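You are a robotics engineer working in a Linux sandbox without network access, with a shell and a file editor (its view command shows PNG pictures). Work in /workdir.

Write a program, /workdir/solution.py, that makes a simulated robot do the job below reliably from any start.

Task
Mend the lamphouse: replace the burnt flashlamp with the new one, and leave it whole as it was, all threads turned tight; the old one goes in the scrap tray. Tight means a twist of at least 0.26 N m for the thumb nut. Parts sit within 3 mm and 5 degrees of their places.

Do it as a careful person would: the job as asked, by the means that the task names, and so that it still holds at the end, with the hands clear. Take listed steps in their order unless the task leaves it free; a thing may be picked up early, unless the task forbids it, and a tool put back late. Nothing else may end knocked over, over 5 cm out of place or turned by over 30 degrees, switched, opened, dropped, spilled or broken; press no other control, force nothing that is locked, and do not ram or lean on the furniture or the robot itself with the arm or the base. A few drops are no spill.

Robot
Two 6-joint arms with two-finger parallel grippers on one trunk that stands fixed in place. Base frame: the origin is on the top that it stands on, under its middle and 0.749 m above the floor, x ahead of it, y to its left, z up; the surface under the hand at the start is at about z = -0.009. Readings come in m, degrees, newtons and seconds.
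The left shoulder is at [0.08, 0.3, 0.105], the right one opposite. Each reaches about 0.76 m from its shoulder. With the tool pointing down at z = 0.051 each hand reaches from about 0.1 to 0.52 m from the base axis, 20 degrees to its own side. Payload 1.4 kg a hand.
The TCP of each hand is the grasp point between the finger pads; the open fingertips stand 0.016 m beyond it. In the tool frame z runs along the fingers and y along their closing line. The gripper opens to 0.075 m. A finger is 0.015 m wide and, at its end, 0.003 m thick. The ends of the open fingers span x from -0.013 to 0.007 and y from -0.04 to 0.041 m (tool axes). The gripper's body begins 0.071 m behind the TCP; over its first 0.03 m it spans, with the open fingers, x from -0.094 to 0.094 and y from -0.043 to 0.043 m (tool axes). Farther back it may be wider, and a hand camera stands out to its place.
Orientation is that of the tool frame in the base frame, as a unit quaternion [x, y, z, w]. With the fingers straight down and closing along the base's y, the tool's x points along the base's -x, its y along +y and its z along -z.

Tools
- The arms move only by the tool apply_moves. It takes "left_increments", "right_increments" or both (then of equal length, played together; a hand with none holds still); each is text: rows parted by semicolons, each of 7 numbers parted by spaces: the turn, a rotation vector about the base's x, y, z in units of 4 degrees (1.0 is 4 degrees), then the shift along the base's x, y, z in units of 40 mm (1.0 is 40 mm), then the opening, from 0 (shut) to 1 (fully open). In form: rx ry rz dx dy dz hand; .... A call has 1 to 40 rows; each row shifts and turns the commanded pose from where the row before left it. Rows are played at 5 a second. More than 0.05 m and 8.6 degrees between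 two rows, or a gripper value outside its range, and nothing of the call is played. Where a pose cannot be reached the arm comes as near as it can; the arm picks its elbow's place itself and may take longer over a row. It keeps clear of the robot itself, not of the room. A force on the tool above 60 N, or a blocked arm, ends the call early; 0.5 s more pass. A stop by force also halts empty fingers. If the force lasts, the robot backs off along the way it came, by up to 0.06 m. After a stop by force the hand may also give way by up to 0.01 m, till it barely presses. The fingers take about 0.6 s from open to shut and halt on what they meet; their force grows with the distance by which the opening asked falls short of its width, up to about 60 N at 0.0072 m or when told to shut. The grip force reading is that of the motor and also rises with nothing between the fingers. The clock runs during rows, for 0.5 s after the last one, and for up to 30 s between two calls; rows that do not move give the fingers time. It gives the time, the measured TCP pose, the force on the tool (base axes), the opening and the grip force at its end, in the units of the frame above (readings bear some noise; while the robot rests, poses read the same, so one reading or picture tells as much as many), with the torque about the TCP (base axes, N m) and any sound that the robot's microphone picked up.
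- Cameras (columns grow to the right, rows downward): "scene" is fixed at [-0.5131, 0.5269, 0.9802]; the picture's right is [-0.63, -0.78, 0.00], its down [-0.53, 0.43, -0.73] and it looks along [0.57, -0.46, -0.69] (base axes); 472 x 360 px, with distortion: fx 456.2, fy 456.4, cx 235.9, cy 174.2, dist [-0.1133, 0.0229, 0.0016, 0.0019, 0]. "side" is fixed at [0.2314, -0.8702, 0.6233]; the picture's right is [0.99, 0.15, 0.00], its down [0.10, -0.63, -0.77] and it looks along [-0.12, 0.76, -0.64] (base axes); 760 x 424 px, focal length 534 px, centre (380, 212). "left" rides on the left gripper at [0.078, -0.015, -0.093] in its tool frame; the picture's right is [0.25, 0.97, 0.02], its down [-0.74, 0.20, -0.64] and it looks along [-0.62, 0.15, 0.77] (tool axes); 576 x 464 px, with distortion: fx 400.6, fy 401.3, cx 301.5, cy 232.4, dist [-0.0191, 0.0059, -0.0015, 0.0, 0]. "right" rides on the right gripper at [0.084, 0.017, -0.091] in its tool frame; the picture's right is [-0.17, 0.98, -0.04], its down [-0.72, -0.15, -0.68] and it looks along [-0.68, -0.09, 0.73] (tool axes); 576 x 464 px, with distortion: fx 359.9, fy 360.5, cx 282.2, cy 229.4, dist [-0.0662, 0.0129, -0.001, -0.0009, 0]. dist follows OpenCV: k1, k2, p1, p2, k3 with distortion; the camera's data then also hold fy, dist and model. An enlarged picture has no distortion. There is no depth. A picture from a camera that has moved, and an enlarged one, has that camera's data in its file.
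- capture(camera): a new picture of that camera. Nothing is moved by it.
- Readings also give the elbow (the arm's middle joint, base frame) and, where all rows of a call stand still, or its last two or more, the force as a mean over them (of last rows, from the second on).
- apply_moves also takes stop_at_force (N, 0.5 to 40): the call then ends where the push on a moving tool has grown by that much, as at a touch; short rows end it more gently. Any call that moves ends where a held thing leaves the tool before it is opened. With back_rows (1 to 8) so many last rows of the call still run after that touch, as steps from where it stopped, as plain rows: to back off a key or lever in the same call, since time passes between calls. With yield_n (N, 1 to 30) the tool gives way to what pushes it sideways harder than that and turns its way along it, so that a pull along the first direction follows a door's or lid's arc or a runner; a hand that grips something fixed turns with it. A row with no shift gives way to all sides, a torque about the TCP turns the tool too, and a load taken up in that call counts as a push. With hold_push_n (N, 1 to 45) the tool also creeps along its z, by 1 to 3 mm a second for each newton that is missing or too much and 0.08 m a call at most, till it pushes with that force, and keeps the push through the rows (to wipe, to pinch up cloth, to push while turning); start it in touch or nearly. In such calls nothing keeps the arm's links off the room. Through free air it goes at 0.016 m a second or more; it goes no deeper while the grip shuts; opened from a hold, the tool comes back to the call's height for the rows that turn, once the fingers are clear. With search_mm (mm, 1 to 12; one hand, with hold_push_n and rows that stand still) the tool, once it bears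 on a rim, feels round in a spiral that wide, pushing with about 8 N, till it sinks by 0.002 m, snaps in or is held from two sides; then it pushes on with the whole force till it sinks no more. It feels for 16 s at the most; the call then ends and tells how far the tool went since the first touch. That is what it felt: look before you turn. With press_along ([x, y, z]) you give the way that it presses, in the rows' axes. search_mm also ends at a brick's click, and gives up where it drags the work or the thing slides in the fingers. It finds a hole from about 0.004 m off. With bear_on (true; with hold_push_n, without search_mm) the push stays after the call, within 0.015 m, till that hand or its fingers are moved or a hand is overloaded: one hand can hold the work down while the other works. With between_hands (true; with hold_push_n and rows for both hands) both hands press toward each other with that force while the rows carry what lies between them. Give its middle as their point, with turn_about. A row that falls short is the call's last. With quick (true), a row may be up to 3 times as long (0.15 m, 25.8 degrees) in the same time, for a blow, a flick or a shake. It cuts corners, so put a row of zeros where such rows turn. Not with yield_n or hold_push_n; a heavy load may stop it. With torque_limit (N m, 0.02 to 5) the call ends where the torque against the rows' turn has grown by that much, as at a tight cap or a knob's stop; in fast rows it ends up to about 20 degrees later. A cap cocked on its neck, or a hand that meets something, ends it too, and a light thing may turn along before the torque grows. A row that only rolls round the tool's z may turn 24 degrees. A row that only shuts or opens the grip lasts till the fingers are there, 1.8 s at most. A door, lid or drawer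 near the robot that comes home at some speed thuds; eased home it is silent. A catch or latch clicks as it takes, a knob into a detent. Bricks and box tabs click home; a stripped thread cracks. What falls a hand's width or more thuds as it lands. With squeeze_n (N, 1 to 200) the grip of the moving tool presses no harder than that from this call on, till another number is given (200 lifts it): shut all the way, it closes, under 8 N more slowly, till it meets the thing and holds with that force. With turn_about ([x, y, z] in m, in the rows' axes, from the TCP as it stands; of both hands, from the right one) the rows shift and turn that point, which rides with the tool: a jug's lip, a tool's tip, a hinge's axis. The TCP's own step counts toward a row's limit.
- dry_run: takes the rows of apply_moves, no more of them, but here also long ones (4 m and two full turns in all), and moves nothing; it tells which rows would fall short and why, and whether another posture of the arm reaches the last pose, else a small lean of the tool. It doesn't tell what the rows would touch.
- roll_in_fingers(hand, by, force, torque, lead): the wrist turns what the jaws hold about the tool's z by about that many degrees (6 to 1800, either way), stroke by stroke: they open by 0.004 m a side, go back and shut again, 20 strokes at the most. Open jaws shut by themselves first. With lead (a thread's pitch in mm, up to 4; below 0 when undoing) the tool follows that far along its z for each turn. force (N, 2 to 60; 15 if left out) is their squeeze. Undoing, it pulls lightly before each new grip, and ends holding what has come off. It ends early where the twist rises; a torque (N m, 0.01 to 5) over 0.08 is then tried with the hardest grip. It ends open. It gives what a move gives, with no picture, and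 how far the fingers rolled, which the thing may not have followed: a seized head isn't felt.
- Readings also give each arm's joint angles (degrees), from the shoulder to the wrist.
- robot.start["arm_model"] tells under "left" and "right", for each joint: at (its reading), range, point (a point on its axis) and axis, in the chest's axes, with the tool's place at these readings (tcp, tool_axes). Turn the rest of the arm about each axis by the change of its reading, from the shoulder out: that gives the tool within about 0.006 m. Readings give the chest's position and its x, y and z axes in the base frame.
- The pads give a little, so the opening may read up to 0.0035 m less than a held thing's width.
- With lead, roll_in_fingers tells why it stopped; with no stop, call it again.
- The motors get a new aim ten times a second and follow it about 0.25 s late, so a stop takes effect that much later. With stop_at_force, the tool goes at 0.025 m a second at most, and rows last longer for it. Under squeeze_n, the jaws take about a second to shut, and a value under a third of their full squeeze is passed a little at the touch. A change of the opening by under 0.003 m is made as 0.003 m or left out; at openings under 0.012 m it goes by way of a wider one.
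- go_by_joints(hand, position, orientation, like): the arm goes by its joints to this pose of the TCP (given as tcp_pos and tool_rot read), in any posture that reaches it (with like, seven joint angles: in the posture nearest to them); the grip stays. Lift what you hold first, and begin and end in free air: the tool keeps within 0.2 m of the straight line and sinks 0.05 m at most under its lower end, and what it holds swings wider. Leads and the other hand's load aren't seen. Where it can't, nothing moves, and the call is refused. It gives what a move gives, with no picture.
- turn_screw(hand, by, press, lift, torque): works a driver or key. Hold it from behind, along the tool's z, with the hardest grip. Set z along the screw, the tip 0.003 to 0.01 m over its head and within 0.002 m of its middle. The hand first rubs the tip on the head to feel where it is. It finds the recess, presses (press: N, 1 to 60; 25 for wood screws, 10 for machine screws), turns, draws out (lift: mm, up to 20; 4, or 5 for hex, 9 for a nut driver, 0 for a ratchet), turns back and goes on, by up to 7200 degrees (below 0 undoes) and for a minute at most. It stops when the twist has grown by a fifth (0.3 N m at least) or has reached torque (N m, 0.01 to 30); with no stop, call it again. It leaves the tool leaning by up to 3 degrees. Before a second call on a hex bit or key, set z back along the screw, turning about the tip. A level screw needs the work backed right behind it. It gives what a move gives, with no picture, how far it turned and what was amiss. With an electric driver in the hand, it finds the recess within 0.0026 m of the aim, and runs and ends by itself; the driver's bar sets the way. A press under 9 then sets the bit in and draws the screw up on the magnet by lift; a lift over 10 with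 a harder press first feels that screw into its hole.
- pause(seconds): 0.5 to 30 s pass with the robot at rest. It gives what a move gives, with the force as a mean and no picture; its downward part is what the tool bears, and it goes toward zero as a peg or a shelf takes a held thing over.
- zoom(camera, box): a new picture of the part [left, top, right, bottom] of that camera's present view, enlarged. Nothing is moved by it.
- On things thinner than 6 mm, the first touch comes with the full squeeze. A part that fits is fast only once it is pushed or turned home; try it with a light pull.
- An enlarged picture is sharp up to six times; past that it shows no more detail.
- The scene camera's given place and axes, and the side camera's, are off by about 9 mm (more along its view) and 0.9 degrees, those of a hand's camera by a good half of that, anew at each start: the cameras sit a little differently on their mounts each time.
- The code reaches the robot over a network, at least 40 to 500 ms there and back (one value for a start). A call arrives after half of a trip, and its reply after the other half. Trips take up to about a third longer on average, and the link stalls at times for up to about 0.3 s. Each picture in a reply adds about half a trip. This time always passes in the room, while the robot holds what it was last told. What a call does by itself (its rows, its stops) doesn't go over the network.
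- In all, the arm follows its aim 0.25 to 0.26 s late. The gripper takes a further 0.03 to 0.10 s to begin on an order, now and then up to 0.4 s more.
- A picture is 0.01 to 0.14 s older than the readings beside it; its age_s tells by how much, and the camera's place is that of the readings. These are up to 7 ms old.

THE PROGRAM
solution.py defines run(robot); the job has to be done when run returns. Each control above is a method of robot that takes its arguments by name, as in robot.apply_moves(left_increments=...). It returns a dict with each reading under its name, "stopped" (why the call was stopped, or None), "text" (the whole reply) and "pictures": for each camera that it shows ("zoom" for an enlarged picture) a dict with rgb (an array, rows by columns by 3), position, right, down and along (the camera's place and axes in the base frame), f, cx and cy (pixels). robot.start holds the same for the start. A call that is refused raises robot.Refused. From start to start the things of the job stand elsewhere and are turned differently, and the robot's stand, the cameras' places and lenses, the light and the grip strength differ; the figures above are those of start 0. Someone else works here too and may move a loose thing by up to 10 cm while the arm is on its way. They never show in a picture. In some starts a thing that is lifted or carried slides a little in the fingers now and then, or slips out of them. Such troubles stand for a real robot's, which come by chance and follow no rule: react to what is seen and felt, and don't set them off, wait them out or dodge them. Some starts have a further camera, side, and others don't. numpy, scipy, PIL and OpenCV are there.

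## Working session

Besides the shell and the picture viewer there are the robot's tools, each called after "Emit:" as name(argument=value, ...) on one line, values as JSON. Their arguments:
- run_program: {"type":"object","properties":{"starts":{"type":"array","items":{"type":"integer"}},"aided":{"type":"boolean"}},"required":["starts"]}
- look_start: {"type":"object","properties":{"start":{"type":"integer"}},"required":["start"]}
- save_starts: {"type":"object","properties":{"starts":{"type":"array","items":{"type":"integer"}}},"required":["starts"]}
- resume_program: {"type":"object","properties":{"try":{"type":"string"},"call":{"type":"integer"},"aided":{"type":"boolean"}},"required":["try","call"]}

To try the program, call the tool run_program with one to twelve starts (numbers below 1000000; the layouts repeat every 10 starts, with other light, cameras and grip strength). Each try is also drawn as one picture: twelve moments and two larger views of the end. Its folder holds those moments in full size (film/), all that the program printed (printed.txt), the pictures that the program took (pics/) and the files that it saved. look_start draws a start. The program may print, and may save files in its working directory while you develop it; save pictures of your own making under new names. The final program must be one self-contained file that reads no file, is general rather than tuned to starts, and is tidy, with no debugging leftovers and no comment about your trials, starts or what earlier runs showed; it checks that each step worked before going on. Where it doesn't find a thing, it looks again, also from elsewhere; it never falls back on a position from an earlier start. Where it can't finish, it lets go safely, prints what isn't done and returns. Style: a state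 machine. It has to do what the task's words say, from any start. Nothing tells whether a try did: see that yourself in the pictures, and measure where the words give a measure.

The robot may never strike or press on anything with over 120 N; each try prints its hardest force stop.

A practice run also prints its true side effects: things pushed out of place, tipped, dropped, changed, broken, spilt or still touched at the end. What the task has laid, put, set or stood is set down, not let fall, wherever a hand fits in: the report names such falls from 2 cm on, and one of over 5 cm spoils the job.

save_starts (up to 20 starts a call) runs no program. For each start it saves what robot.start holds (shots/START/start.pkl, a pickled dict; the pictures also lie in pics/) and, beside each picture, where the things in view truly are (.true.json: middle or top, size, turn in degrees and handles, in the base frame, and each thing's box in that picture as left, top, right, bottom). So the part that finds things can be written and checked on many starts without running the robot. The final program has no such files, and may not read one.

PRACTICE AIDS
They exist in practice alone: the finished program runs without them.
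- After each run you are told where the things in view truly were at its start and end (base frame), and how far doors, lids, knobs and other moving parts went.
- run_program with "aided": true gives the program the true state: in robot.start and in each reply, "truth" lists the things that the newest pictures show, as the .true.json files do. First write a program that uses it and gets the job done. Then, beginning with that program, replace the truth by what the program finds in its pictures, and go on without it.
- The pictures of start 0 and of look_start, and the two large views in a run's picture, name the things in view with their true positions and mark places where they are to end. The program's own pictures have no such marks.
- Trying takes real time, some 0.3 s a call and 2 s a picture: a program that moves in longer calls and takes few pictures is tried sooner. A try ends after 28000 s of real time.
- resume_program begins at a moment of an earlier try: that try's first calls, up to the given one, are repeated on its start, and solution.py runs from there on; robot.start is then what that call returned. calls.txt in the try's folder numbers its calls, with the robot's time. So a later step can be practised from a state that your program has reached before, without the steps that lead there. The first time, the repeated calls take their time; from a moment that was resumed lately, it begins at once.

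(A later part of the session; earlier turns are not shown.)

```bash
cd /workdir; cat src/10_geometry.py src/20_solids.py src/25_shapes.py
```

```text
"""Replaces the burnt flashlamp in the lamphouse.

Job, at the end of this file, is the state machine. Its steps use Eyes, which fit models of the things to the
pictures, Hands and Spanner, which carry parts and turn nuts, and Room, which finds free ways for the arms.
"""

import cv2
import numpy as np
from scipy import ndimage
from scipy.sparse.csgraph import dijkstra
from scipy.spatial import ConvexHull
from scipy.spatial.distance import cdist
from scipy.spatial.transform import Rotation

MM = 0.001
DEG = np.pi / 180
TURN = 2 * np.pi
EX, EY, EZ = np.eye(3)


class Trouble(Exception):
    """A step did not work out."""


# ----------------------------------------------------------------------------- rigid motions
# Poses are 4 x 4 matrices. These functions also take stacks of their arguments.

def rot(v):
    v = np.asarray(v, float)
    return Rotation.from_rotvec(v.reshape(-1, 3)).as_matrix().reshape(v.shape + (3,))


def rotvec(R):
    w = np.stack([R[..., 2, 1] - R[..., 1, 2], R[..., 0, 2] - R[..., 2, 0], R[..., 1, 0] - R[..., 0, 1]], -1)
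    return unit(w) * np.arctan2(norm(w), R[..., 0, 0] + R[..., 1, 1] + R[..., 2, 2] - 1)[..., None]


def pose(p=(0, 0, 0), R=np.eye(3)):
    T = np.zeros(np.broadcast_shapes(np.shape(p)[:-1], R.shape[:-2]) + (4, 4))
    T[..., :3, :3], T[..., :3, 3], T[..., 3, 3] = R, p, 1
    return T


def inv(T):
    R = T[..., :3, :3].swapaxes(-1, -2)
    return pose(-(R @ T[..., :3, 3:])[..., 0], R)


def nudge(d):
    """The pose that shifts by d[:3] and turns by d[3:]."""
    return pose(d[..., :3], rot(d[..., 3:]))


def offset(A, B):
    """The d for which A @ nudge(d) is B."""
    D = inv(A) @ B
    return np.concatenate([D[..., :3, 3], rotvec(D)], -1)


def apply(T, points):
    return np.asarray(points) @ T[..., :3, :3].swapaxes(-1, -2) + (T[..., None, :3, 3] if T.ndim > 2 else T[:3, 3])


def spin(axis, angle):
    return pose(R=rot(np.multiply.outer(angle, axis)))


def flat(p, yaw):
    return pose(p) @ spin(EZ, yaw)


def downward(p, yaw):
    """A tool pose that points down, with its camera toward yaw."""
    return flat(p, yaw) @ spin(EX, np.pi)


def raised(T, height):
    return pose(np.multiply.outer(height, EZ)) @ T


def spun_like(T, axis, model):
    """T, turned about its own axis so that it lies as much like the model as it can."""
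    first = np.roll(axis, 1)
    second, D = np.cross(axis, first), (inv(T) @ model)[:3, :3]
    return T @ spin(axis, np.arctan2(second @ D @ first - first @ D @ second, first @ D @ first + second @ D @ second))


def between(A, B, shift, turn=7 * DEG):
    """Poses along the straight way from A to B, without A."""
    d = offset(A, B)
    count = int(max(norm(d[:3]) / shift, norm(d[3:]) / turn)) + 1
    return A @ nudge(np.outer(np.arange(1, count + 1) / count, d))


def bearing(v):
    return np.arctan2(v[..., 1], v[..., 0])


def wrap(angle, period=TURN):
    return (angle + period / 2) % period - period / 2


def norm(v):
    return np.linalg.norm(v, axis=-1)


def unit(v):
    return v / (norm(v)[..., None] + 1e-30)


def ramp(x, low, high):
    return np.clip((x - low) / (high - low), 0, 1)


def combinations(*choices):
    """One column for each list of choices, with a row for every way to combine them."""
    return [grid.ravel() for grid in np.meshgrid(*choices, indexing="ij")]


def spread(shift, turn):
    """Six standard deviations from millimetres and degrees, each one number or three."""
    return np.concatenate([np.ones(3) * shift * MM, np.ones(3) * turn * DEG])


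# ----------------------------------------------------------------------------- shapes of things

ROOM, DARK, ORANGE, GOLD, BLUE, RED, PLAIN, HAND = range(8)


class Solid:
    """Convex pieces and points along their edges. Measures are given in millimetres."""

    def __init__(self):
        self.pieces = []
        self.rods = []
        self.corners = np.zeros((0, 3))
        self.edges = np.zeros((0, 16))

    def hull(self, corners, stuff):
        corners = np.array(corners, float) * MM
        planes = np.unique(ConvexHull(corners).equations.round(7), axis=0)
        self.pieces.append((planes, stuff))
        self.corners = np.vstack([self.corners, corners])
        return self

    def edge(self, points, tangent, face_a, face_b, stuff, weight, pitch):
        """Rows of point, tangent, the two faces' normals, stuff, weight, pitch and edge number."""
        rows = np.zeros((len(points), 16))
        rows[:, 0:3], rows[:, 3:6], rows[:, 6:9], rows[:, 9:12] = points * MM, tangent, face_a, face_b
        rows[:, 12:] = stuff, weight, pitch * MM, len(self.edges)
        if weight:
            self.edges = np.vstack([self.edges, rows])

    def line(self, a, b, face_a, face_b, stuff, weight=1.0):
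        a, b = np.array(a, float), np.array(b, float)
        length = norm(b - a)
        at = np.arange(0.6, length - 0.5, 0.7)[:, None]
        self.edge(a + at * unit(b - a), unit(b - a), face_a, face_b, stuff, weight, 0.7)

    def box(self, x, y, z, stuff, weight=1.0, foot=0.0):
        """A box between the given limits; foot weighs its four lowest edges."""
        span = np.sort(np.array([x, y, z], float))
        for along in range(3):
            i, j = [k for k in range(3) if k != along]
            for si in (0, 1):
                for sj in (0, 1):
                    ends = np.zeros((2, 3))
                    ends[:, along], ends[:, i], ends[:, j] = span[along], span[i, si], span[j, sj]
                    self.line(*ends, np.eye(3)[i] * (2 * si - 1), np.eye(3)[j] * (2 * sj - 1), stuff,
                              weight * (foot if j == 2 and not sj else 1))
        return self.hull([(a, b, c) for a in x for b in y for c in z], stuff)

    def taper(self, low, high, stuff, weight=1.0, end=0.0):
        """The piece between two four-cornered sections; end weighs the edges of the first one."""
        low, high = np.array(low, float), np.array(high, float)
        middle = (low + high).mean(0) / 2
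        sides = unit(np.cross(np.roll(high, -1, 0) - low, high - np.roll(low, -1, 0)))
        sides *= np.sign(((low - middle) * sides).sum(1))[:, None]
        cap = unit(np.cross(low[2] - low[0], low[3] - low[1]))
        cap *= np.sign((low[0] - middle) @ cap)
        for k in range(4):
            self.line(low[k], high[k], sides[k - 1], sides[k], stuff, weight)
            self.line(low[k - 1], low[k], sides[k - 1], cap, stuff, weight * end)
        return self.hull(np.vstack([low, high]), stuff)

    @staticmethod
    def spokes(axis, count):
        angle = np.arange(count)[:, None] * 2 * np.pi / count
        first = np.roll(axis, 1)
        return np.cos(angle) * first + np.sin(angle) * np.cross(axis, first)

    def ring(self, centre, axis, radius, stuff, weight=1.0, hole=False, bevel=0.0):
        out = self.spokes(axis, int(2 * np.pi * radius / 0.5))
        self.edge(np.add(centre, radius * out), np.cross(axis, out), unit(axis + bevel * out),
                  axis if hole else out, stuff, weight, 0.5)
        return self

    def rod(self, a, b, radius, stuff, weight=1.0, rims=(1.0, 1.0), bevel=0.0):
        a, b = np.array(a, float), np.array(b, float)
        axis = unit(b - a)
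        self.ring(a, -axis, radius, stuff, weight * rims[0])
        self.ring(b, axis, radius, stuff, weight * rims[1], bevel=bevel)
        self.rods.append((a * MM, b * MM, radius * MM, stuff, weight))
        out = radius * self.spokes(axis, 16)
        return self.hull(np.vstack([a + out, b + out]), stuff)

    def edges_from(self, eye):
        """All edge rows, with the outlines that the rods have for an eye at this place."""
        found = [self.edges]
        for a, b, radius, stuff, weight in self.rods:
            axis = unit(b - a)
            across = (eye - a) - axis * ((eye - a) @ axis)
            cos = radius / max(norm(across), 1e-9)
            if cos >= 1 or not weight:
                continue
            at = np.arange(0.6 * MM, norm(b - a) - 0.5 * MM, 0.5 * MM)[:, None]
            for side in (-1, 1):
                out = cos * unit(across) + side * np.sqrt(1 - cos ** 2) * np.cross(axis, unit(across))
                lean = 0.05 * unit(across - radius * out)
                rows = np.zeros((len(at), 16))
                rows[:, 0:3], rows[:, 3:6] = a + at * axis + radius * out, axis
                rows[:, 6:9], rows[:, 9:12] = out + lean, out - lean
                rows[:, 12:] = stuff, weight, 0.5 * MM, len(self.edges) + len(found)
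                found.append(rows)
        return np.vstack(found)

    def bounds(self):
        return self.corners.min(0), self.corners.max(0)

    def frame(self, step=0.015):
        """Points around the lower and the upper rim of the bounding box."""
        low, high = self.bounds()
        x, y = [np.linspace(low[k], high[k], int((high[k] - low[k]) / step) + 2) for k in (0, 1)]
        z = low[2], high[2]
        return np.hstack([combinations(x, y[[0, -1]], z), combinations(x[[0, -1]], y[1:-1], z)]).T

    def hit(self, eye, rays):
        """How far each ray from the eye goes till it meets this solid, and the stuff it meets."""
        nearest, met = np.full(len(rays), np.inf), np.full(len(rays), ROOM)
        walls = (np.array(self.bounds())[:, None] - eye) / (rays + 1e-12)
        near = np.flatnonzero(walls.min(0).max(1, initial=0) < walls.max(0).min(1))
        for planes, stuff in self.pieces if len(near) else ():
            slope = rays[near] @ planes[:, :3].T + 1e-12
            reach = -(planes[:, :3] @ eye + planes[:, 3]) / slope
            enter = np.where(slope < 0, reach, 0).max(1, initial=0)
            first = (enter < np.where(slope > 0, reach, np.inf).min(1)) & (enter < nearest[near])
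            nearest[near[first]], met[near[first]] = enter[first], stuff
        return nearest, met

    def distance(self, points):
        """At least how far points are from this solid; below zero inside it."""
        low, high = self.bounds()
        distance = norm(np.maximum(np.maximum(low - points, points - high), 0))
        near = distance < 0.09
        if near.any():
            close = points[near].T
            least = np.min([(planes[:, :3] @ close + planes[:, 3:]).max(0) for planes, _ in self.pieces], 0)
            distance[near] = np.where(distance[near] > 0, np.maximum(least, distance[near]), least)
        return distance


# Measures of the lamphouse at scale 1, in metres. A part's frame lies under its middle, with x along
# its length; a lamp's frame lies on its axis.
STUD_X = 0.085
STUD_TOP = 0.0813
LAMP_Z = 0.048
HOOD_Z = 0.034
PLATE_Z = 0.062
NUT_Z = 0.070
CRADLE_Z = 0.020
TRAY_Z = 0.011
PITCH = 0.001
THREAD = 0.0055


def pockets(solid, x, y, z, stuff):
    """Adds the two pockets that take a lamp's caps."""
    for end in (-1, 1):
        solid.box((end * x[0], end * x[2]), (-y[1], y[1]), z[:2], stuff, 0.5, foot=1)
        solid.box((end * x[1], end * x[2]), (-y[1], y[1]), z[1:], stuff, 0.5)
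        for side in (-1, 1):
            solid.box((end * x[0], end * x[1]), (side * y[0], side * y[1]), z[1:], stuff, 0.5)
    return solid


def body_shape():
    body = Solid().box((-115, 115), (-44.8, 44.8), (0.5, 11.5), DARK, foot=0.3)
    body.box((-100, 100), (-26, 26), (11.5, 34), PLAIN)
    for end in (-1, 1):
        body.rod((end * 85, 0, 34), (end * 85, 0, 80.3), 3, PLAIN, 0.6, rims=(0, 0))
        body.ring((end * 85, 0, 81.3), EZ, 2, PLAIN, hole=True)
        body.rod((end * 70, 26, 20.2), (end * 70, 41.4, 20.2), 4.25, GOLD, rims=(0, 1))
        body.line((-40, end * 6.1, 34), (40, end * 6.1, 34), EZ, EZ, PLAIN, 0.5)
        body.line((end * 39.7, -26, 34), (end * 39.7, 26, 34), EZ, EZ, PLAIN, 0.5)
    return pockets(body, (45.25, 60.95, 63.9), (6.65, 9.3), (34, 42.5, 49), GOLD)


def cradle_shape():
    cradle = Solid().box((-70, 70), (-23.9, 23.9), (0.5, 4.8), BLUE, foot=0.3)
    return pockets(cradle, (46.1, 62.1, 66), (7.05, 10.9), (4.8, 14, 20), BLUE)


def lamp_shape():
    lamp = Solid().rod((-42, 0, 0), (42, 0, 0), 5, PLAIN, 0.6, rims=(0, 0))
    for end in (-1, 1):
        lamp.rod((end * 42.9, 0, 0), (end * 58.9, 0, 0), 5.9, PLAIN, bevel=1).ring((end * 60, 0, 0), end * EX, 5, PLAIN)
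    return lamp


def hood_shape():
    hood = Solid().box((-71, 71), (-16.85, 16.85), (0, 27.8), GOLD, foot=0.3)
    for side in (-1, 1):
        hood.line((-65, side * 10.7, 0), (65, side * 10.7, 0), -EZ, -EZ, PLAIN)
        hood.line((side * 65, -10.7, 0), (side * 65, 10.7, 0), -EZ, -EZ, PLAIN)
    return hood


def plate_shape():
    plate = Solid().box((-100, 100), (-21.9, 21.9), (0.3, 8), ORANGE, foot=0.7)
    for y in (-13.5, -4.5, 4.5, 13.5):
        plate.box((-45, 45), (y - 1.35, y + 1.35), (8, 18), ORANGE, 0.4)
    for x in (-85, 85):
        plate.ring((x, 0, 8), EZ, 3.9, PLAIN, hole=True)
    return plate


def nut_shape():
    nut = Solid().rod((0, 0, 5.9), (0, 0, 16), 13.7, DARK).rod((0, 0, 0), (0, 0, 5.9), 7, DARK, 0.3, rims=(1, 0))
    return nut.ring((0, 0, 16.3), EZ, 3.1, DARK, hole=True).ring((0, 0, 0.2), -EZ, 3.2, DARK, 2, hole=True)


def tray_shape():
    tray = Solid().box((-87, 87), (-47.5, 47.5), (0, 3), RED, 0)
    for side in (-1, 1):
        tray.box((side * 83, side * 87), (-47.5, 47.5), (0, 27), RED, 0)
        tray.box((-87, 87), (side * 43.5, side * 47.5), (0, 27), RED, 0)
        for z, face, weight in ((27, EZ, 0.6), (1, -EZ, 0.2)):
            tray.line((-78, side * 47.5, z), (78, side * 47.5, z), face, side * EY, RED, weight)
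            tray.line((side * 87, -39, z), (side * 87, 39, z), face, side * EX, RED, weight)
    return tray


# The leaflet is an A3 sheet on a stand. LEAFLET_INK tells how dark its print is, in squares of 15 mm.
LEAFLET_LEAN = 28 * DEG
LEAFLET_INK = """
    ..11212..1222121221.........
    .222322112221222221.........
    .2...1231.....3....214...12.
    .1...122...1..2...1122...11.
    ............................
    .........1.....131....542...
    .142....1221...2454...24651.
    .465431134321.23323..23333..
    ...2563...2331..23331.23423.
    .........................2..
    11....1...........111....1..
    23...481.........122312222..
    11...11..52.................
    ..1......57752....111111111.
    ..2.....24667753.1767777767.
    .14433.167655663.1776666677.
    .34333...147754441766777677.
    ..13432.....2575..233333333.
    .....1...........1..........
    ............................
"""


def on_leaflet(across, up):
    return np.stack(np.broadcast_arrays(across, up * np.sin(LEAFLET_LEAN) - 96.5, up * np.cos(LEAFLET_LEAN) + 1), -1)


def leaflet_shape():
    face = np.array([0, -np.cos(LEAFLET_LEAN), np.sin(LEAFLET_LEAN)])
    leaflet = Solid().hull([corner for x in (-210, 210)
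                            for corner in (on_leaflet(x, 0), on_leaflet(x, 297), (x, 96.5, 0))], PLAIN)
    for left, right, low, high in ((-210, 210, 0, 297), (-201, 201, 7, 267), (-101.5, 52, 7, 138), (58, 195.5, 38, 92)):
        corners = on_leaflet(np.array([left, right, right, left]), np.array([low, low, high, high]))
        for k in range(4):
            leaflet.line(corners[k - 1], corners[k], face, face, PLAIN, 0.3)
    return leaflet


def stand_shape():
    """The robot's own mast and the feet of its arms, in the base frame."""
    stand = Solid().rod((0, 0, -10), (0, 0, 50), 55, HAND, 0).rod((0, 0, 50), (0, 0, 115), 50, HAND, 0)
    stand.hull([(x + back, y, z) for x in (-24, 32) for y in (-28, 28) for back, z in ((0, 90), (-170, 600))], HAND)
    for y in (-300, 300):
        stand.box((22, 98), (y - 102, y + 102), (-10, 26), HAND, 0).rod((60, y, 26), (60, y, 140), 42, HAND, 0)
    return stand


def finger_shape(gap):
    """Both fingers and the rail above them, in the tool's frame."""
    sections = [(16, 7.4, -2.5, -0.83, 1.65, 0), (14, 7.7, -5.8, -0.83, 2.08, 0),
                (-11, 8.5, -27.3, -0.2, 6.32, 0.44), (-51.2, 9.6, -64.3, 2.92, 22.94, 1.43)]
    fingers, half = Solid(), gap / 2 / MM
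    for side in (-1, 1):
        end, tip, waist, root = [[(front, side * (half + inner), z), (front - bevel, side * (half + outer), z),
                                  (back, side * (half + outer), z), (back, side * (half + inner), z)]
                                 for z, front, back, inner, outer, bevel in sections]
        fingers.taper(end, tip, HAND, end=1).taper(tip, waist, HAND).taper(waist, root, HAND, 0.5)
        fingers.box((-105, 10.6), (side * half, side * (half + 24)), (-61, -51), HAND, 0)
    return fingers.box((-95, 9), (-45, 45), (-80, -55), HAND, 0)


def hand_balls(gap, camera_y):
    """Rows of centre and radius of balls that cover a hand, in the tool's frame."""
    half = gap / 2 / MM
    finger = [(3, 1, 17, 3.2), (-7, 1, 15, 3.2), (3, 1, 6, 5), (-10, 1, 6, 5), (3, 3, -8, 6), (-10, 3, -8, 6),
              (-22, 3, -8, 6), (0, 7, -28, 10), (-20, 7, -28, 10), (-38, 7, -28, 10),
              (-2, 12, -56, 17), (-32, 12, -56, 17), (-62, 12, -56, 17), (-93, 12, -58, 17)]
    balls = [(x, side * (half + y), z, radius) for side in (-1, 1) for x, y, z, radius in finger]
    balls += [(x, y, -80, 28) for x in (-75, -42, -10) for y in (-22, 22)]
    balls += [(-44, 0, -120, 40), (-44, 0, -160, 40), (35, camera_y / MM / 2, -115, 20), (88, camera_y / MM, -102, 24)]
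    return np.array(balls) * MM
```

```bash
cd /workdir; cat src/60_room.py src/70_eyes.py
```

```text
# ----------------------------------------------------------------------------- the room and ways through it

JOINT_EFFORT = np.array([0.3, 0.3, 0.3, 0.15, 0.15, 0.08])


class Room:
    """The arms and all things, with the means to move among them."""

    def __init__(self, robot):
        self.belief = belief = Belief()
        self.arms = [Arm(robot, belief, side) for side in ("left", "right")]
        self.camera = Camera(robot, belief, "scene")
        size = belief.add([0.06])
        self.stand = Thing(belief, "stand", stand_shape(), belief.add([0]))
        self.leaflet = Thing(belief, "leaflet", leaflet_shape(), belief.add([0.01, 0.03, 0.02]))
        self.tray = Thing(belief, "scrap tray", tray_shape(), belief.add([0.025, 0.018, 0.02]), (RED, 180, 102, 18))
        self.cradle = Thing(belief, "lamp cradle", cradle_shape(), size, (BLUE, 140, 50, 7))
        self.body = Part(belief, "lamphouse", body_shape(), size, (ORANGE, 200, 46, 70),
                         seat=0 * EZ, entry=0.06, width=0.052, tips=0.026, squeeze=200)
        self.old_lamp, self.new_lamp = [
            Part(belief, which + " flashlamp", lamp_shape(), size, (PLAIN, 120, 12, 6),
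                 seat=LAMP_Z * EZ, entry=0.007, width=0.010, tips=-0.009, squeeze=12, sway=0.4)
            for which in ("burnt", "new")]
        self.hood = Part(belief, "reflector hood", hood_shape(), size, (GOLD, 146, 40, 18),
                         seat=HOOD_Z * EZ, entry=0.018, width=0.0337, tips=0.005, squeeze=55)
        self.plate = Part(belief, "clamp plate", plate_shape(), size, (ORANGE, 200, 46, 8),
                          seat=PLATE_Z * EZ, entry=STUD_TOP - PLATE_Z, width=0.0438, tips=0.0008, squeeze=55)
        self.nuts = [
            Part(belief, which + " thumb nut", nut_shape(), size, (DARK, 26, 26, 12), seat=(x, 0, NUT_Z + THREAD),
                 entry=STUD_TOP - NUT_Z - THREAD, width=0.0274, tips=0.003, squeeze=200, round_about=True)
            for which, x in (("first", -STUD_X), ("second", STUD_X))]
        self.hood.rests = np.array([(0, 0), (0, 90), (0, -90), (0, 180)]) * DEG
        self.hood.heaves = np.transpose(combinations([0, 180], [0, -14, 14, -28, 28], [0, 35, 45])) * DEG
        for nut in self.nuts:
            nut.rests = np.array([(0, 0), (0, 180), *zip(*combinations(range(0, 360, 30), [41, 90]))]) * DEG
            nut.heaves = np.array([(90, -33, 73), (-90, 40, 73), (90, 0, 41), (90, -20, 41), (-90, 20, 41),
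                                   *zip(*combinations(range(0, 360, 15), [0, -25, 25], [0]))]) * DEG
        self.things = [self.stand, self.leaflet, self.tray, self.cradle, self.body, self.old_lamp, self.new_lamp,
                       self.hood, self.plate, *self.nuts]
        self.working, self.bracing, self.slippery, self.needs_both = self.arms[0], None, False, False
        self.stand.put(belief, pose(0.007 * EZ), spread(0, 0))
        self.postures = {arm: self.sample_postures(arm) for arm in self.arms}

    def known(self, skip=()):
        return [thing for thing in self.things if thing.lowest().parent and thing not in skip]

    def other(self, arm):
        return self.arms[arm is self.arms[0]]

    def screens(self, skip=()):
        return self.known(skip) + [arm for arm in self.arms if arm not in skip]

    def pile(self, thing):
        """The thing with all that it lies on or under."""
        return [other for other in self.things if other.lowest() is thing.lowest()]

    def outside(self, points, things):
        """How far points lie outside the area between the robot, these things and the table beside the leaflet."""
        corners = [thing.rim() for thing in things if thing.parent is self.belief and thing is not self.stand]
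        if self.leaflet.parent:
            corners.append(apply(self.leaflet.pose(), self.leaflet.solid.frame() * (1.9, 0.8, 0)))
        sides = ConvexHull(np.vstack(corners + [arm.base for arm in self.arms] + [-0.03 * EX])[:, :2]).equations
        return (points[..., :2] @ sides[:, :2].T + sides[:, 2]).max(-1)

    def likely(self, thing):
        """Whether a thing is supposed to be near the others, and not where one of them is."""
        others = self.known(self.pile(thing))
        core = apply(thing.placed(), thing.solid.frame() * (0.8, 0.6, 0)) + 0.004 * EZ
        return self.outside(core, others).min() < 0.2 and all(other.distance(core).min() > 0 for other in others)

    def elbow_room(self, part):
        """How far a part keeps from all other things."""
        return min(other.distance(part.rim(0.002)).min() for other in self.known([part]))

    @staticmethod
    def blind_spots(arm):
        """The pixels of a hand's camera that the fingers and their load cover."""
        lens, back = arm.camera.lens, inv(arm.camera.pose())
        pixels = np.stack(np.meshgrid(*[np.arange(3.5, size, 8) for size in lens.size]), -1)
        depth, _ = first_hit([(own.solid, back @ own.placed()) for own in (arm, arm.held) if own], lens.rays(pixels))
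        covered = ndimage.binary_dilation(np.isfinite(depth).reshape(pixels.shape[:2]))
        return cv2.resize(covered.astype(np.uint8), lens.size.tolist()) > 0

    def sample_postures(self, arm, count=3000):
        """Joint angles with the hand all over the table, pointing down or leaning outward."""
        way, reach, height, roll = self.belief.random.uniform((-115 * DEG, 0.13, 0.05, -112 * DEG),
                                                              (115 * DEG, 0.48, 0.21, 112 * DEG), (count, 4)).T
        places = arm.base + np.column_stack([reach * np.cos(way), reach * np.sin(way), height])
        q = arm.solve(downward(places, way + np.pi + roll), read=True)
        return arm.within_limits(q[arm.leeway(q) > -12 * DEG], 3 * DEG)

    def at_home(self, arm, q):
        """Whether rows of joint angles keep a hand in its own work area, as unknown things may stand around that."""
        places = arm.read_pose(q)[:, :3, 3]
        in_front = not self.leaflet.parent or apply(inv(self.leaflet.pose()), places)[:, 1] < 0.05
        return in_front & (self.outside(places, []) < 1.2 * places[:, 2] - 0.075)

    def roaming(self, arm):
        return self.postures[arm][self.at_home(arm, self.postures[arm])]

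    def clearance(self, arm, q, gap=None, load=None, skip=(), table=True):
        """For rows of joint angles, how far the arm and its load keep from things, and how far from the robot's body.

        load is points in the tool's frame; left out, it is the thing that the hand holds. The other arm
        is one of the things; if it is skipped, it counts as folded away."""
        if load is None:
            load = apply(inv(arm.pose()), arm.held.rim()) if arm.held else np.zeros((0, 3))
        balls = np.vstack([arm.balls(gap), np.pad(load, ((0, 0), (0, 1)))])
        centres, radii = apply(arm.pose(q=q), balls[:, :3]), balls[:, 3]
        shoulder, elbow = np.split(arm.limb(q, 1, 2), 2, -2)
        bone = elbow - shoulder
        along = np.clip(((centres - shoulder) * bone).sum(-1) / (bone * bone).sum(-1), 0, 1)
        girth = 0.036 + 0.008 * ramp(along, 0.15, 0)
        to_bone = (norm(centres - shoulder - along[..., None] * bone) - radii - girth).min(-1)
        centres, radii = np.concatenate([centres, arm.forearm(q)], -2), np.pad(radii, (0, 7), constant_values=0.045)
        other = self.other(arm)
        theirs, sizes = other.bulk(other.folded if other in skip else other.q)
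        points = centres.reshape(-1, 3)
        apart = points[:, 2] - self.belief.pose()[2, 3] if table else np.ones(len(points))
        near = ((points > theirs.min(0) - 0.15) & (points < theirs.max(0) + 0.15)).all(1)
        apart[near] = np.minimum(apart[near], (cdist(points[near], theirs) - sizes).min(1) - 0.01)
        for thing in self.known([*skip, arm.held, self.stand]):
            apart = np.minimum(apart, thing.distance(points) - 0.004 * (thing is self.leaflet))
        apart, to_stand = np.reshape([apart, self.stand.distance(points) - 0.004], (2, *centres.shape[:-1])) - radii
        apart = np.where(radii > 0, apart, np.minimum(apart, to_stand))
        return np.array([apart.min(-1), np.minimum(to_stand.min(-1), to_bone)])

    @staticmethod
    def stretch(arm, a, b):
        """Rows of joint angles from a to b, without a."""
        T = arm.read_pose(np.linspace(a, b, 6))
        step = offset(T[:-1], T[1:])
        count = int(5 * max(norm(step[:, :3]).max() / 0.022, norm(step[:, 3:]).max() / (7 * DEG))) + 1
        return np.linspace(a, b, count + 1)[1:]

    def byways(self, arm, ends, count=500):
        """Postures to pass between two ends: above these, all over the table, and for a load beside the direct way."""
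        random = self.belief.random
        near, shifts = np.tile(ends, (3, 1)), np.outer(np.repeat([0.02, 0.045, 0.08], 2), EZ)
        if arm.held:
            near = np.vstack([near, ends[0] + np.outer(random.beta(0.4, 0.4, count), ends[1] - ends[0])])
            shifts = np.vstack([shifts, random.normal(0, (0.06, 0.06, 0.02), (count, 3))])
        q = arm.solve(pose(shifts) @ arm.pose(q=near), near)
        usable = (arm.leeway(q) > -15 * DEG) & (self.at_home(arm, q) | ~shifts[:, :2].any(1))
        return np.vstack([arm.within_limits(q[usable], 2 * DEG), random.permutation(self.roaming(arm))[:700]])

    def peril(self, arm, q):
        """For rows of joint angles, how bad a fall of the load would be: the deeper the worse, most so onto things."""
        if not arm.held:
            return np.zeros(len(q))
        rim = apply(inv(self.belief.pose()) @ arm.pose(q=q) @ inv(arm.pose()), arm.held.rim(0.04))
        below = apply(self.belief.pose(), rim.reshape(-1, 3) * (1, 1, 0) + 0.004 * EZ)
        apart = np.min([thing.distance(below).reshape(len(q), -1) for thing in self.known([arm.held])], (0, 2))
        return np.maximum(rim[..., 2].min(1) / 0.04, 1) * (1 + 2 * ramp(apart, 0.02, 0)) - 1

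    def route(self, arm, goal, margin):
        """Rows of joint angles to a goal, by a short way that keeps well clear and puts a load in little peril."""
        def crowding(q, spare=0.0):
            """Infinite within the margin, which shrinks toward an end that has less room."""
            near_ends = at_ends[:, None] - 0.002 + 0.03 * ramp(cdist(q * JOINT_EFFORT, ends * JOINT_EFFORT), 0.05, 0.35)
            clear = self.clearance(arm, q)
            return np.where(clear - spare < near_ends.min(-1, initial=margin), np.inf, 14 * ramp(clear, 0.03, 0)).max(0)

        ends = np.array([arm.q, goal])
        at_ends = self.clearance(arm, ends)
        if at_ends[0, 1] < -0.003:
            raise Trouble(f"there is no room for the {arm.name}")
        nodes = self.byways(arm, ends)
        nodes = np.vstack([ends, nodes[np.isfinite(crowding(nodes, 0.004))]])
        length = cdist(nodes * JOINT_EFFORT, nodes * JOINT_EFFORT) + 1e-9
        toll = self.peril(arm, nodes) + crowding(nodes)
        cost = length * (1 + (toll + toll[:, None]) / 2) + 0.03
        checked = np.eye(len(nodes), dtype=bool)
        for attempt in range(400):
            if attempt == 40:
                cost[(length > 0.22) & ~checked] = np.inf
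            hoped, before = dijkstra(cost, indices=1, return_predecessors=True)
            way = [0]
            while way[-1] > 1 or len(way) == 1:
                way.append(before[way[-1]])
            if way[-1] < 0:
                break
            legs = {(a, b): self.stretch(arm, nodes[a], nodes[b]) for a, b in zip(way, way[1:])}
            for (a, b), rows in legs.items():
                if not checked[a, b]:
                    q = np.linspace(nodes[a], nodes[b], 2 * len(rows) + 1)
                    cost[a, b] = cost[b, a] = length[a, b] * (1 + self.peril(arm, q) + crowding(q)).mean() + 0.03
                    checked[a, b] = checked[b, a] = True
            if sum(cost[leg] for leg in legs) < hoped[0] * (1.001 + (attempt / 150) ** 2):
                return np.vstack(list(legs.values()))
        raise Trouble(f"there is no free way for the {arm.name}")

    def go(self, arm, goal):
        """Takes an arm through free air to these joint angles."""
        if arm.adrift:
            arm.reaim()
        for margin in (0.01, 0.016, 0.024):
            path = self.route(arm, goal, margin)
            if not arm.refuses(path):
                arm.follow(path)
                arm.reaim()
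                arm.sag += 0.15 * (np.clip(arm.aim - arm.q, -2 * DEG, 2 * DEG) - arm.sag)
                return
        raise Trouble(f"the {arm.name} would meet the robot itself")

    def rest(self, arm):
        """Folds an arm away on its own side."""
        way, reach = combinations(np.arange(0, 100, 10) * DEG, [0.19, 0.23, 0.28])
        turned = way * np.sign(arm.base[1])
        places = arm.base + np.column_stack([reach * np.cos(turned), reach * np.sin(turned), 0.165 + 0 * way])
        q = arm.within_limits(arm.solve(downward(places, turned + np.pi), read=True), 3 * DEG)
        clear = self.clearance(arm, q).min(0, initial=0.035)
        goal = q[np.argmax(clear - 0.01 * np.abs(way - 60 * DEG) - 0.05 * reach)]
        if np.abs(goal - arm.q).max() > 12 * DEG:
            self.go(arm, goal)

    def make_way(self, arm):
        self.working = arm
        if self.other(arm) is not self.bracing:
            self.rest(self.other(arm))


# ----------------------------------------------------------------------------- finding and watching things

OVERVIEW = np.array([42, -15, 76, 85, 90, 0]) * DEG
SPARSE = np.s_[35:-25:8, 35:-35:8]
ANYWHERE = spread((60, 60, 0.2), (0.1, 0.1, 10))
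PROPPED = spread((60, 60, 8), (8, 6, 10))


def surroundings(points):
    return np.vstack([points + 0.012 * way for way in (EX, -EX, EY, -EY, -2 * EZ)])


class Eyes:
    """Finds things, and keeps what is believed of them true to the pictures."""

    def __init__(self, room):
        self.room, self.belief = room, room.belief
        self.bare = np.zeros(CHART.shape[:2], bool)
        self.vantages = {arm: [] for arm in room.arms}
        self.acquainted = []

    def match(self, picture, camera, things, within=0.05):
        return self.belief.match(picture, camera, things, self.room.screens(things), within)

    def fit(self, picture, camera, thing, least=0.55):
        """Fits a thing's pile, allowing for more and more movement. Gives the accepted match, or None."""
        lowest, before, best = thing.lowest(), (self.belief.x, self.belief.P), None
        for slip, toll in ((0.1, 0), (3, 0.15), (10, 0.3)):
            if lowest is self.room.tray:
                self.belief.loosen(lowest.size, [0.004 * slip, 0.004 * slip, 0])
            if lowest.parent is self.belief:
                lowest.doubt((slip, slip, 0), (0, 0, 0.6 * slip))
            else:
                lowest.doubt((2 * slip, 0.1, slip), (0.3, 2 * slip, 0.2))
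            match = self.match(picture, camera, self.room.pile(thing))
            self.belief.x, self.belief.P = before
            if match.good(least) and (best is None or match.beats(best, toll)):
                best = match
            if match.good(0.75) and match.surprise < 4:
                break
        if best:
            best.accept()
        return best

    def look(self, arm, thing=None, around=None):
        """Looks from where the hand is at its load and at a thing. Tells whether that was seen."""
        picture, match = arm.camera.shoot(around), None
        for each in [each for each in (arm.held, thing) if each]:
            match = self.fit(picture, arm.camera, each)
        return bool(match) and match.share(thing or arm.held) > 0.45

    def glance(self, arm):
        """Looks at all that stands in view, and notes where the table is bare."""
        view = View(self.room, arm.camera)
        for thing in (self.room.body, self.room.cradle, self.room.tray, self.room.leaflet):
            if thing.parent:
                match = self.match(view.picture, arm.camera, self.room.pile(thing))
                if match.good(0.65) and match.merit() > 4:
                    match.accept()
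        self.bare |= view.bare()

    def measure_fingers(self, arm):
        """Learns from the fingers' outlines how the camera sits on the hand."""
        for gap in (0, OPEN):
            arm.grip(gap)
            match = self.match(arm.camera.shoot(), arm.camera, [arm])
            if match.good(0.5):
                match.accept()

    def overview(self):
        """Raises both hands above everything, and takes pictures from there and from the room."""
        for arm in self.room.arms:
            if self.room.leaflet.parent:
                self.room.go(arm, OVERVIEW)
            else:
                risen = np.concatenate([arm.q[:1], OVERVIEW[1:]])
                arm.follow(np.vstack([self.room.stretch(arm, arm.q, risen), self.room.stretch(arm, risen, OVERVIEW)]))
        return [View(self.room, owner.camera) for owner in (*self.room.arms, self.room)]

    def take_vantage(self, arm, points, weights=1.0):
        """Takes a hand to a new place from where its camera sees these points well."""
        self.room.make_way(arm)
        postures = self.room.roaming(arm)
        postures = postures[arm.read_pose(postures)[:, 2, 3] > 0.135]
        camera = arm.camera.pose(q=postures)
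        local = apply(inv(camera), points)
        pixels = arm.camera.lens.project(local)
        seen = arm.camera.lens.shows(pixels, 25) & (local[..., 2] > 0.05)
        seen[seen] = ~self.room.blind_spots(arm)[tuple(pixels[seen].astype(int).T[::-1])]
        worth = seen * weights * (0.3 + ramp(norm(local), 0.6, 0.2))
        worth /= worth.sum(1).max() + 1e-9
        cost = 0.5 * norm((postures - arm.q) * JOINT_EFFORT)
        for earlier in self.vantages[arm][-3:]:
            cost += 0.6 * ramp(norm(offset(earlier, camera) * (1, 1, 1, 0.1, 0.1, 0.1)), 0.16, 0)
        some = np.argsort(cost - worth.sum(1))[:200]
        some = some[self.room.clearance(arm, postures[some]).min(0) > (0.02 if self.vantages[arm] else 0.03)][:30]
        if not len(some):
            raise Trouble(f"the {arm.name} has no place to look from")
        for k in some:
            screens = [(thing.solid, inv(camera[k]) @ thing.placed()) for thing in self.room.known([arm.held])]
            worth[k] *= first_hit(screens, unit(local[k]))[0] > norm(local[k]) - 0.04
        best = some[np.argmin(cost[some] - worth[some].sum(1))]
        self.room.go(arm, postures[best])
        self.vantages[arm].append(camera[best])

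    def inspect(self, arm, thing):
        """Looks at a thing from near by, and from a second place if need be."""
        for _ in range(2):
            self.take_vantage(arm, thing.rim(0.04))
            if self.look(arm, thing):
                self.glance(arm)
                return True
        return False

    def acquaint(self, arm):
        """Learns an arm's errors by looking at the lamphouse from several sides."""
        if arm not in self.acquainted:
            for _ in range(3):
                if not self.inspect(arm, self.room.body):
                    self.find(self.room.body)
            self.acquainted.append(arm)

    def suppose(self, thing, place, rest):
        yaw, thing.tilt = rest
        thing.put(self.belief, place @ spin(EZ, yaw), ANYWHERE)

    def try_rests(self, view, thing, place):
        """A match for each way in which a thing can lie at a place on the table."""
        for rest in thing.rests:
            self.suppose(thing, place, rest)
            yield self.match(view.picture, view.camera, self.room.pile(thing), within=0.018)

    def spot(self, views, thing, wrong=()):
        """Puts a thing where the pictures show it best. Gives the view that does, or None."""
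        found = []
        for score, place, view in [(*guess, view) for view in views for guess in view.guesses(thing)]:
            self.suppose(thing, place, thing.rests[0])
            if all(norm((place - T)[:2, 3]) > 0.03 for T in wrong) and self.room.likely(thing):
                found += [(score + match.share(), place, rest, match, view)
                          for rest, match in zip(thing.rests, self.try_rests(view, thing, place)) if match.good(0.35)]
        if not found:
            thing.parent = None
            return None
        _, place, rest, match, view = max(found, key=lambda each: each[0])
        self.suppose(thing, place, rest)
        match.accept()
        return view

    def close_view(self, arm, part):
        self.take_vantage(arm, part.rim(0.04))
        return View(self.room, arm.camera, surroundings(part.rim()))

    def lying(self, arm, part, place):
        """Makes out from several sides which way up a part lies on the table. Tells whether it is seen to."""
        merits, shares = 0, []
        for _ in range(3):
            matches = list(self.try_rests(self.close_view(arm, part), part, place))
            merits = merits + np.array([match.merit() for match in matches])
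            shares.append([match.share() for match in matches])
            best = merits.argmax()
            self.suppose(part, place, part.rests[best])
            if matches[best].good(0.35):
                matches[best].accept()
        return np.median(shares, 0)[best] > 0.55

    def propped(self, arm, part, place, tilts):
        """Makes out how a part lies with one end up on something. Tells whether several views agree on it."""
        view, found = self.close_view(arm, part), []
        for tilt, slope in zip(*combinations(tilts, np.arange(-24, 25, 8) * DEG)):
            part.tilt, T = tilt, place @ spin(EY, slope)
            part.put(self.belief, raised(T, -apply(T @ part.tipped(tilt), part.solid.corners)[:, 2].min()), PROPPED)
            found.append((self.match(view.picture, arm.camera, [part], within=0.025), part.base, tilt))
        match, part.base, part.tilt = max(found, key=lambda each: each[0].merit())
        if match.good(0.55):
            match.accept()
        return match.good(0.55) and self.inspect(arm, part) and self.inspect(arm, part)

    def study(self, arm, thing):
        """Makes out how a thing lies where it is supposed. Tells whether it is seen there."""
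        if thing is self.room.body or not isinstance(thing, Part) or thing.parent is not self.belief:
            return self.inspect(arm, thing)
        place = flat(apply(thing.pose(), thing.middle()) * (1, 1, 0) + thing.lift(), bearing(thing.pose()[:, 0]))
        lying = self.lying(arm, thing, place)
        if thing in self.room.nuts or self.room.elbow_room(thing) > (-0.001 if lying else 0.02):
            return lying
        return self.propped(arm, thing, place, [thing.tilt] if lying else [tilt for _, tilt in thing.rests])

    def nearest_arm(self, point):
        return min(self.room.arms, key=lambda arm: norm(point - arm.base) + (0.2 if arm.held else 0))

    def find(self, thing):
        """Seeks a thing on the table, most of all around where it was, till a close look confirms it."""
        places = apply(self.belief.pose(), CHART[SPARSE].reshape(-1, 3))
        if thing.parent is None:
            unseen = (1.1 - self.bare[SPARSE].ravel()) * np.exp(-((places[:, 0] - 0.2) / 0.12) ** 2)
            unseen *= np.min([other.distance(places) for other in self.room.known()], 0) > 0.02
        else:
            unseen = 0.02 + np.exp(-(norm((places - thing.pose()[:3, 3])[:, :2]) / 0.12) ** 2)
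            thing.heading = bearing(thing.pose()[:, 0])
        wrong = []
        for attempt in range(8):
            thing.parent = None
            if attempt == 2:
                views = self.overview()
            else:
                arm = self.nearest_arm(places[np.argmax((cdist(places, places) < 0.15) @ unseen)])
                self.take_vantage(arm, places, unseen)
                views = [View(self.room, arm.camera), View(self.room, self.room.camera, places[unseen > unseen.mean()])]
                unseen *= 1 - 0.8 * views[0].chart(0.01)[1][SPARSE].ravel()
            if self.spot(views, thing, wrong):
                if self.study(self.nearest_arm(thing.pose()[:3, 3]), thing):
                    return
                wrong.append(thing.base)
        thing.parent = None
        raise Trouble(f"the {thing.name} is nowhere to be seen")

    def survey(self):
        """Finds the leaflet, the lamphouse, the tray and the cradle."""
        room = self.room
        if not room.body.parent:
            for arm in room.arms:
                self.measure_fingers(arm)
            views = self.overview()
            for thing in (room.leaflet, room.body, room.tray, room.cradle):
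                thing.parent = None
                first = self.spot(views, thing)
                for view in [view for view in views if first and view is not first]:
                    match = self.match(view.picture, view.camera, room.pile(thing))
                    if match.good(0.6) and match.merit() > 4:
                        match.accept()
            for view in views:
                self.bare |= view.bare()
        for thing in (room.body, room.tray, room.cradle):
            if not (thing.parent and self.inspect(self.nearest_arm(thing.pose()[:3, 3]), thing)):
                self.find(thing)
```

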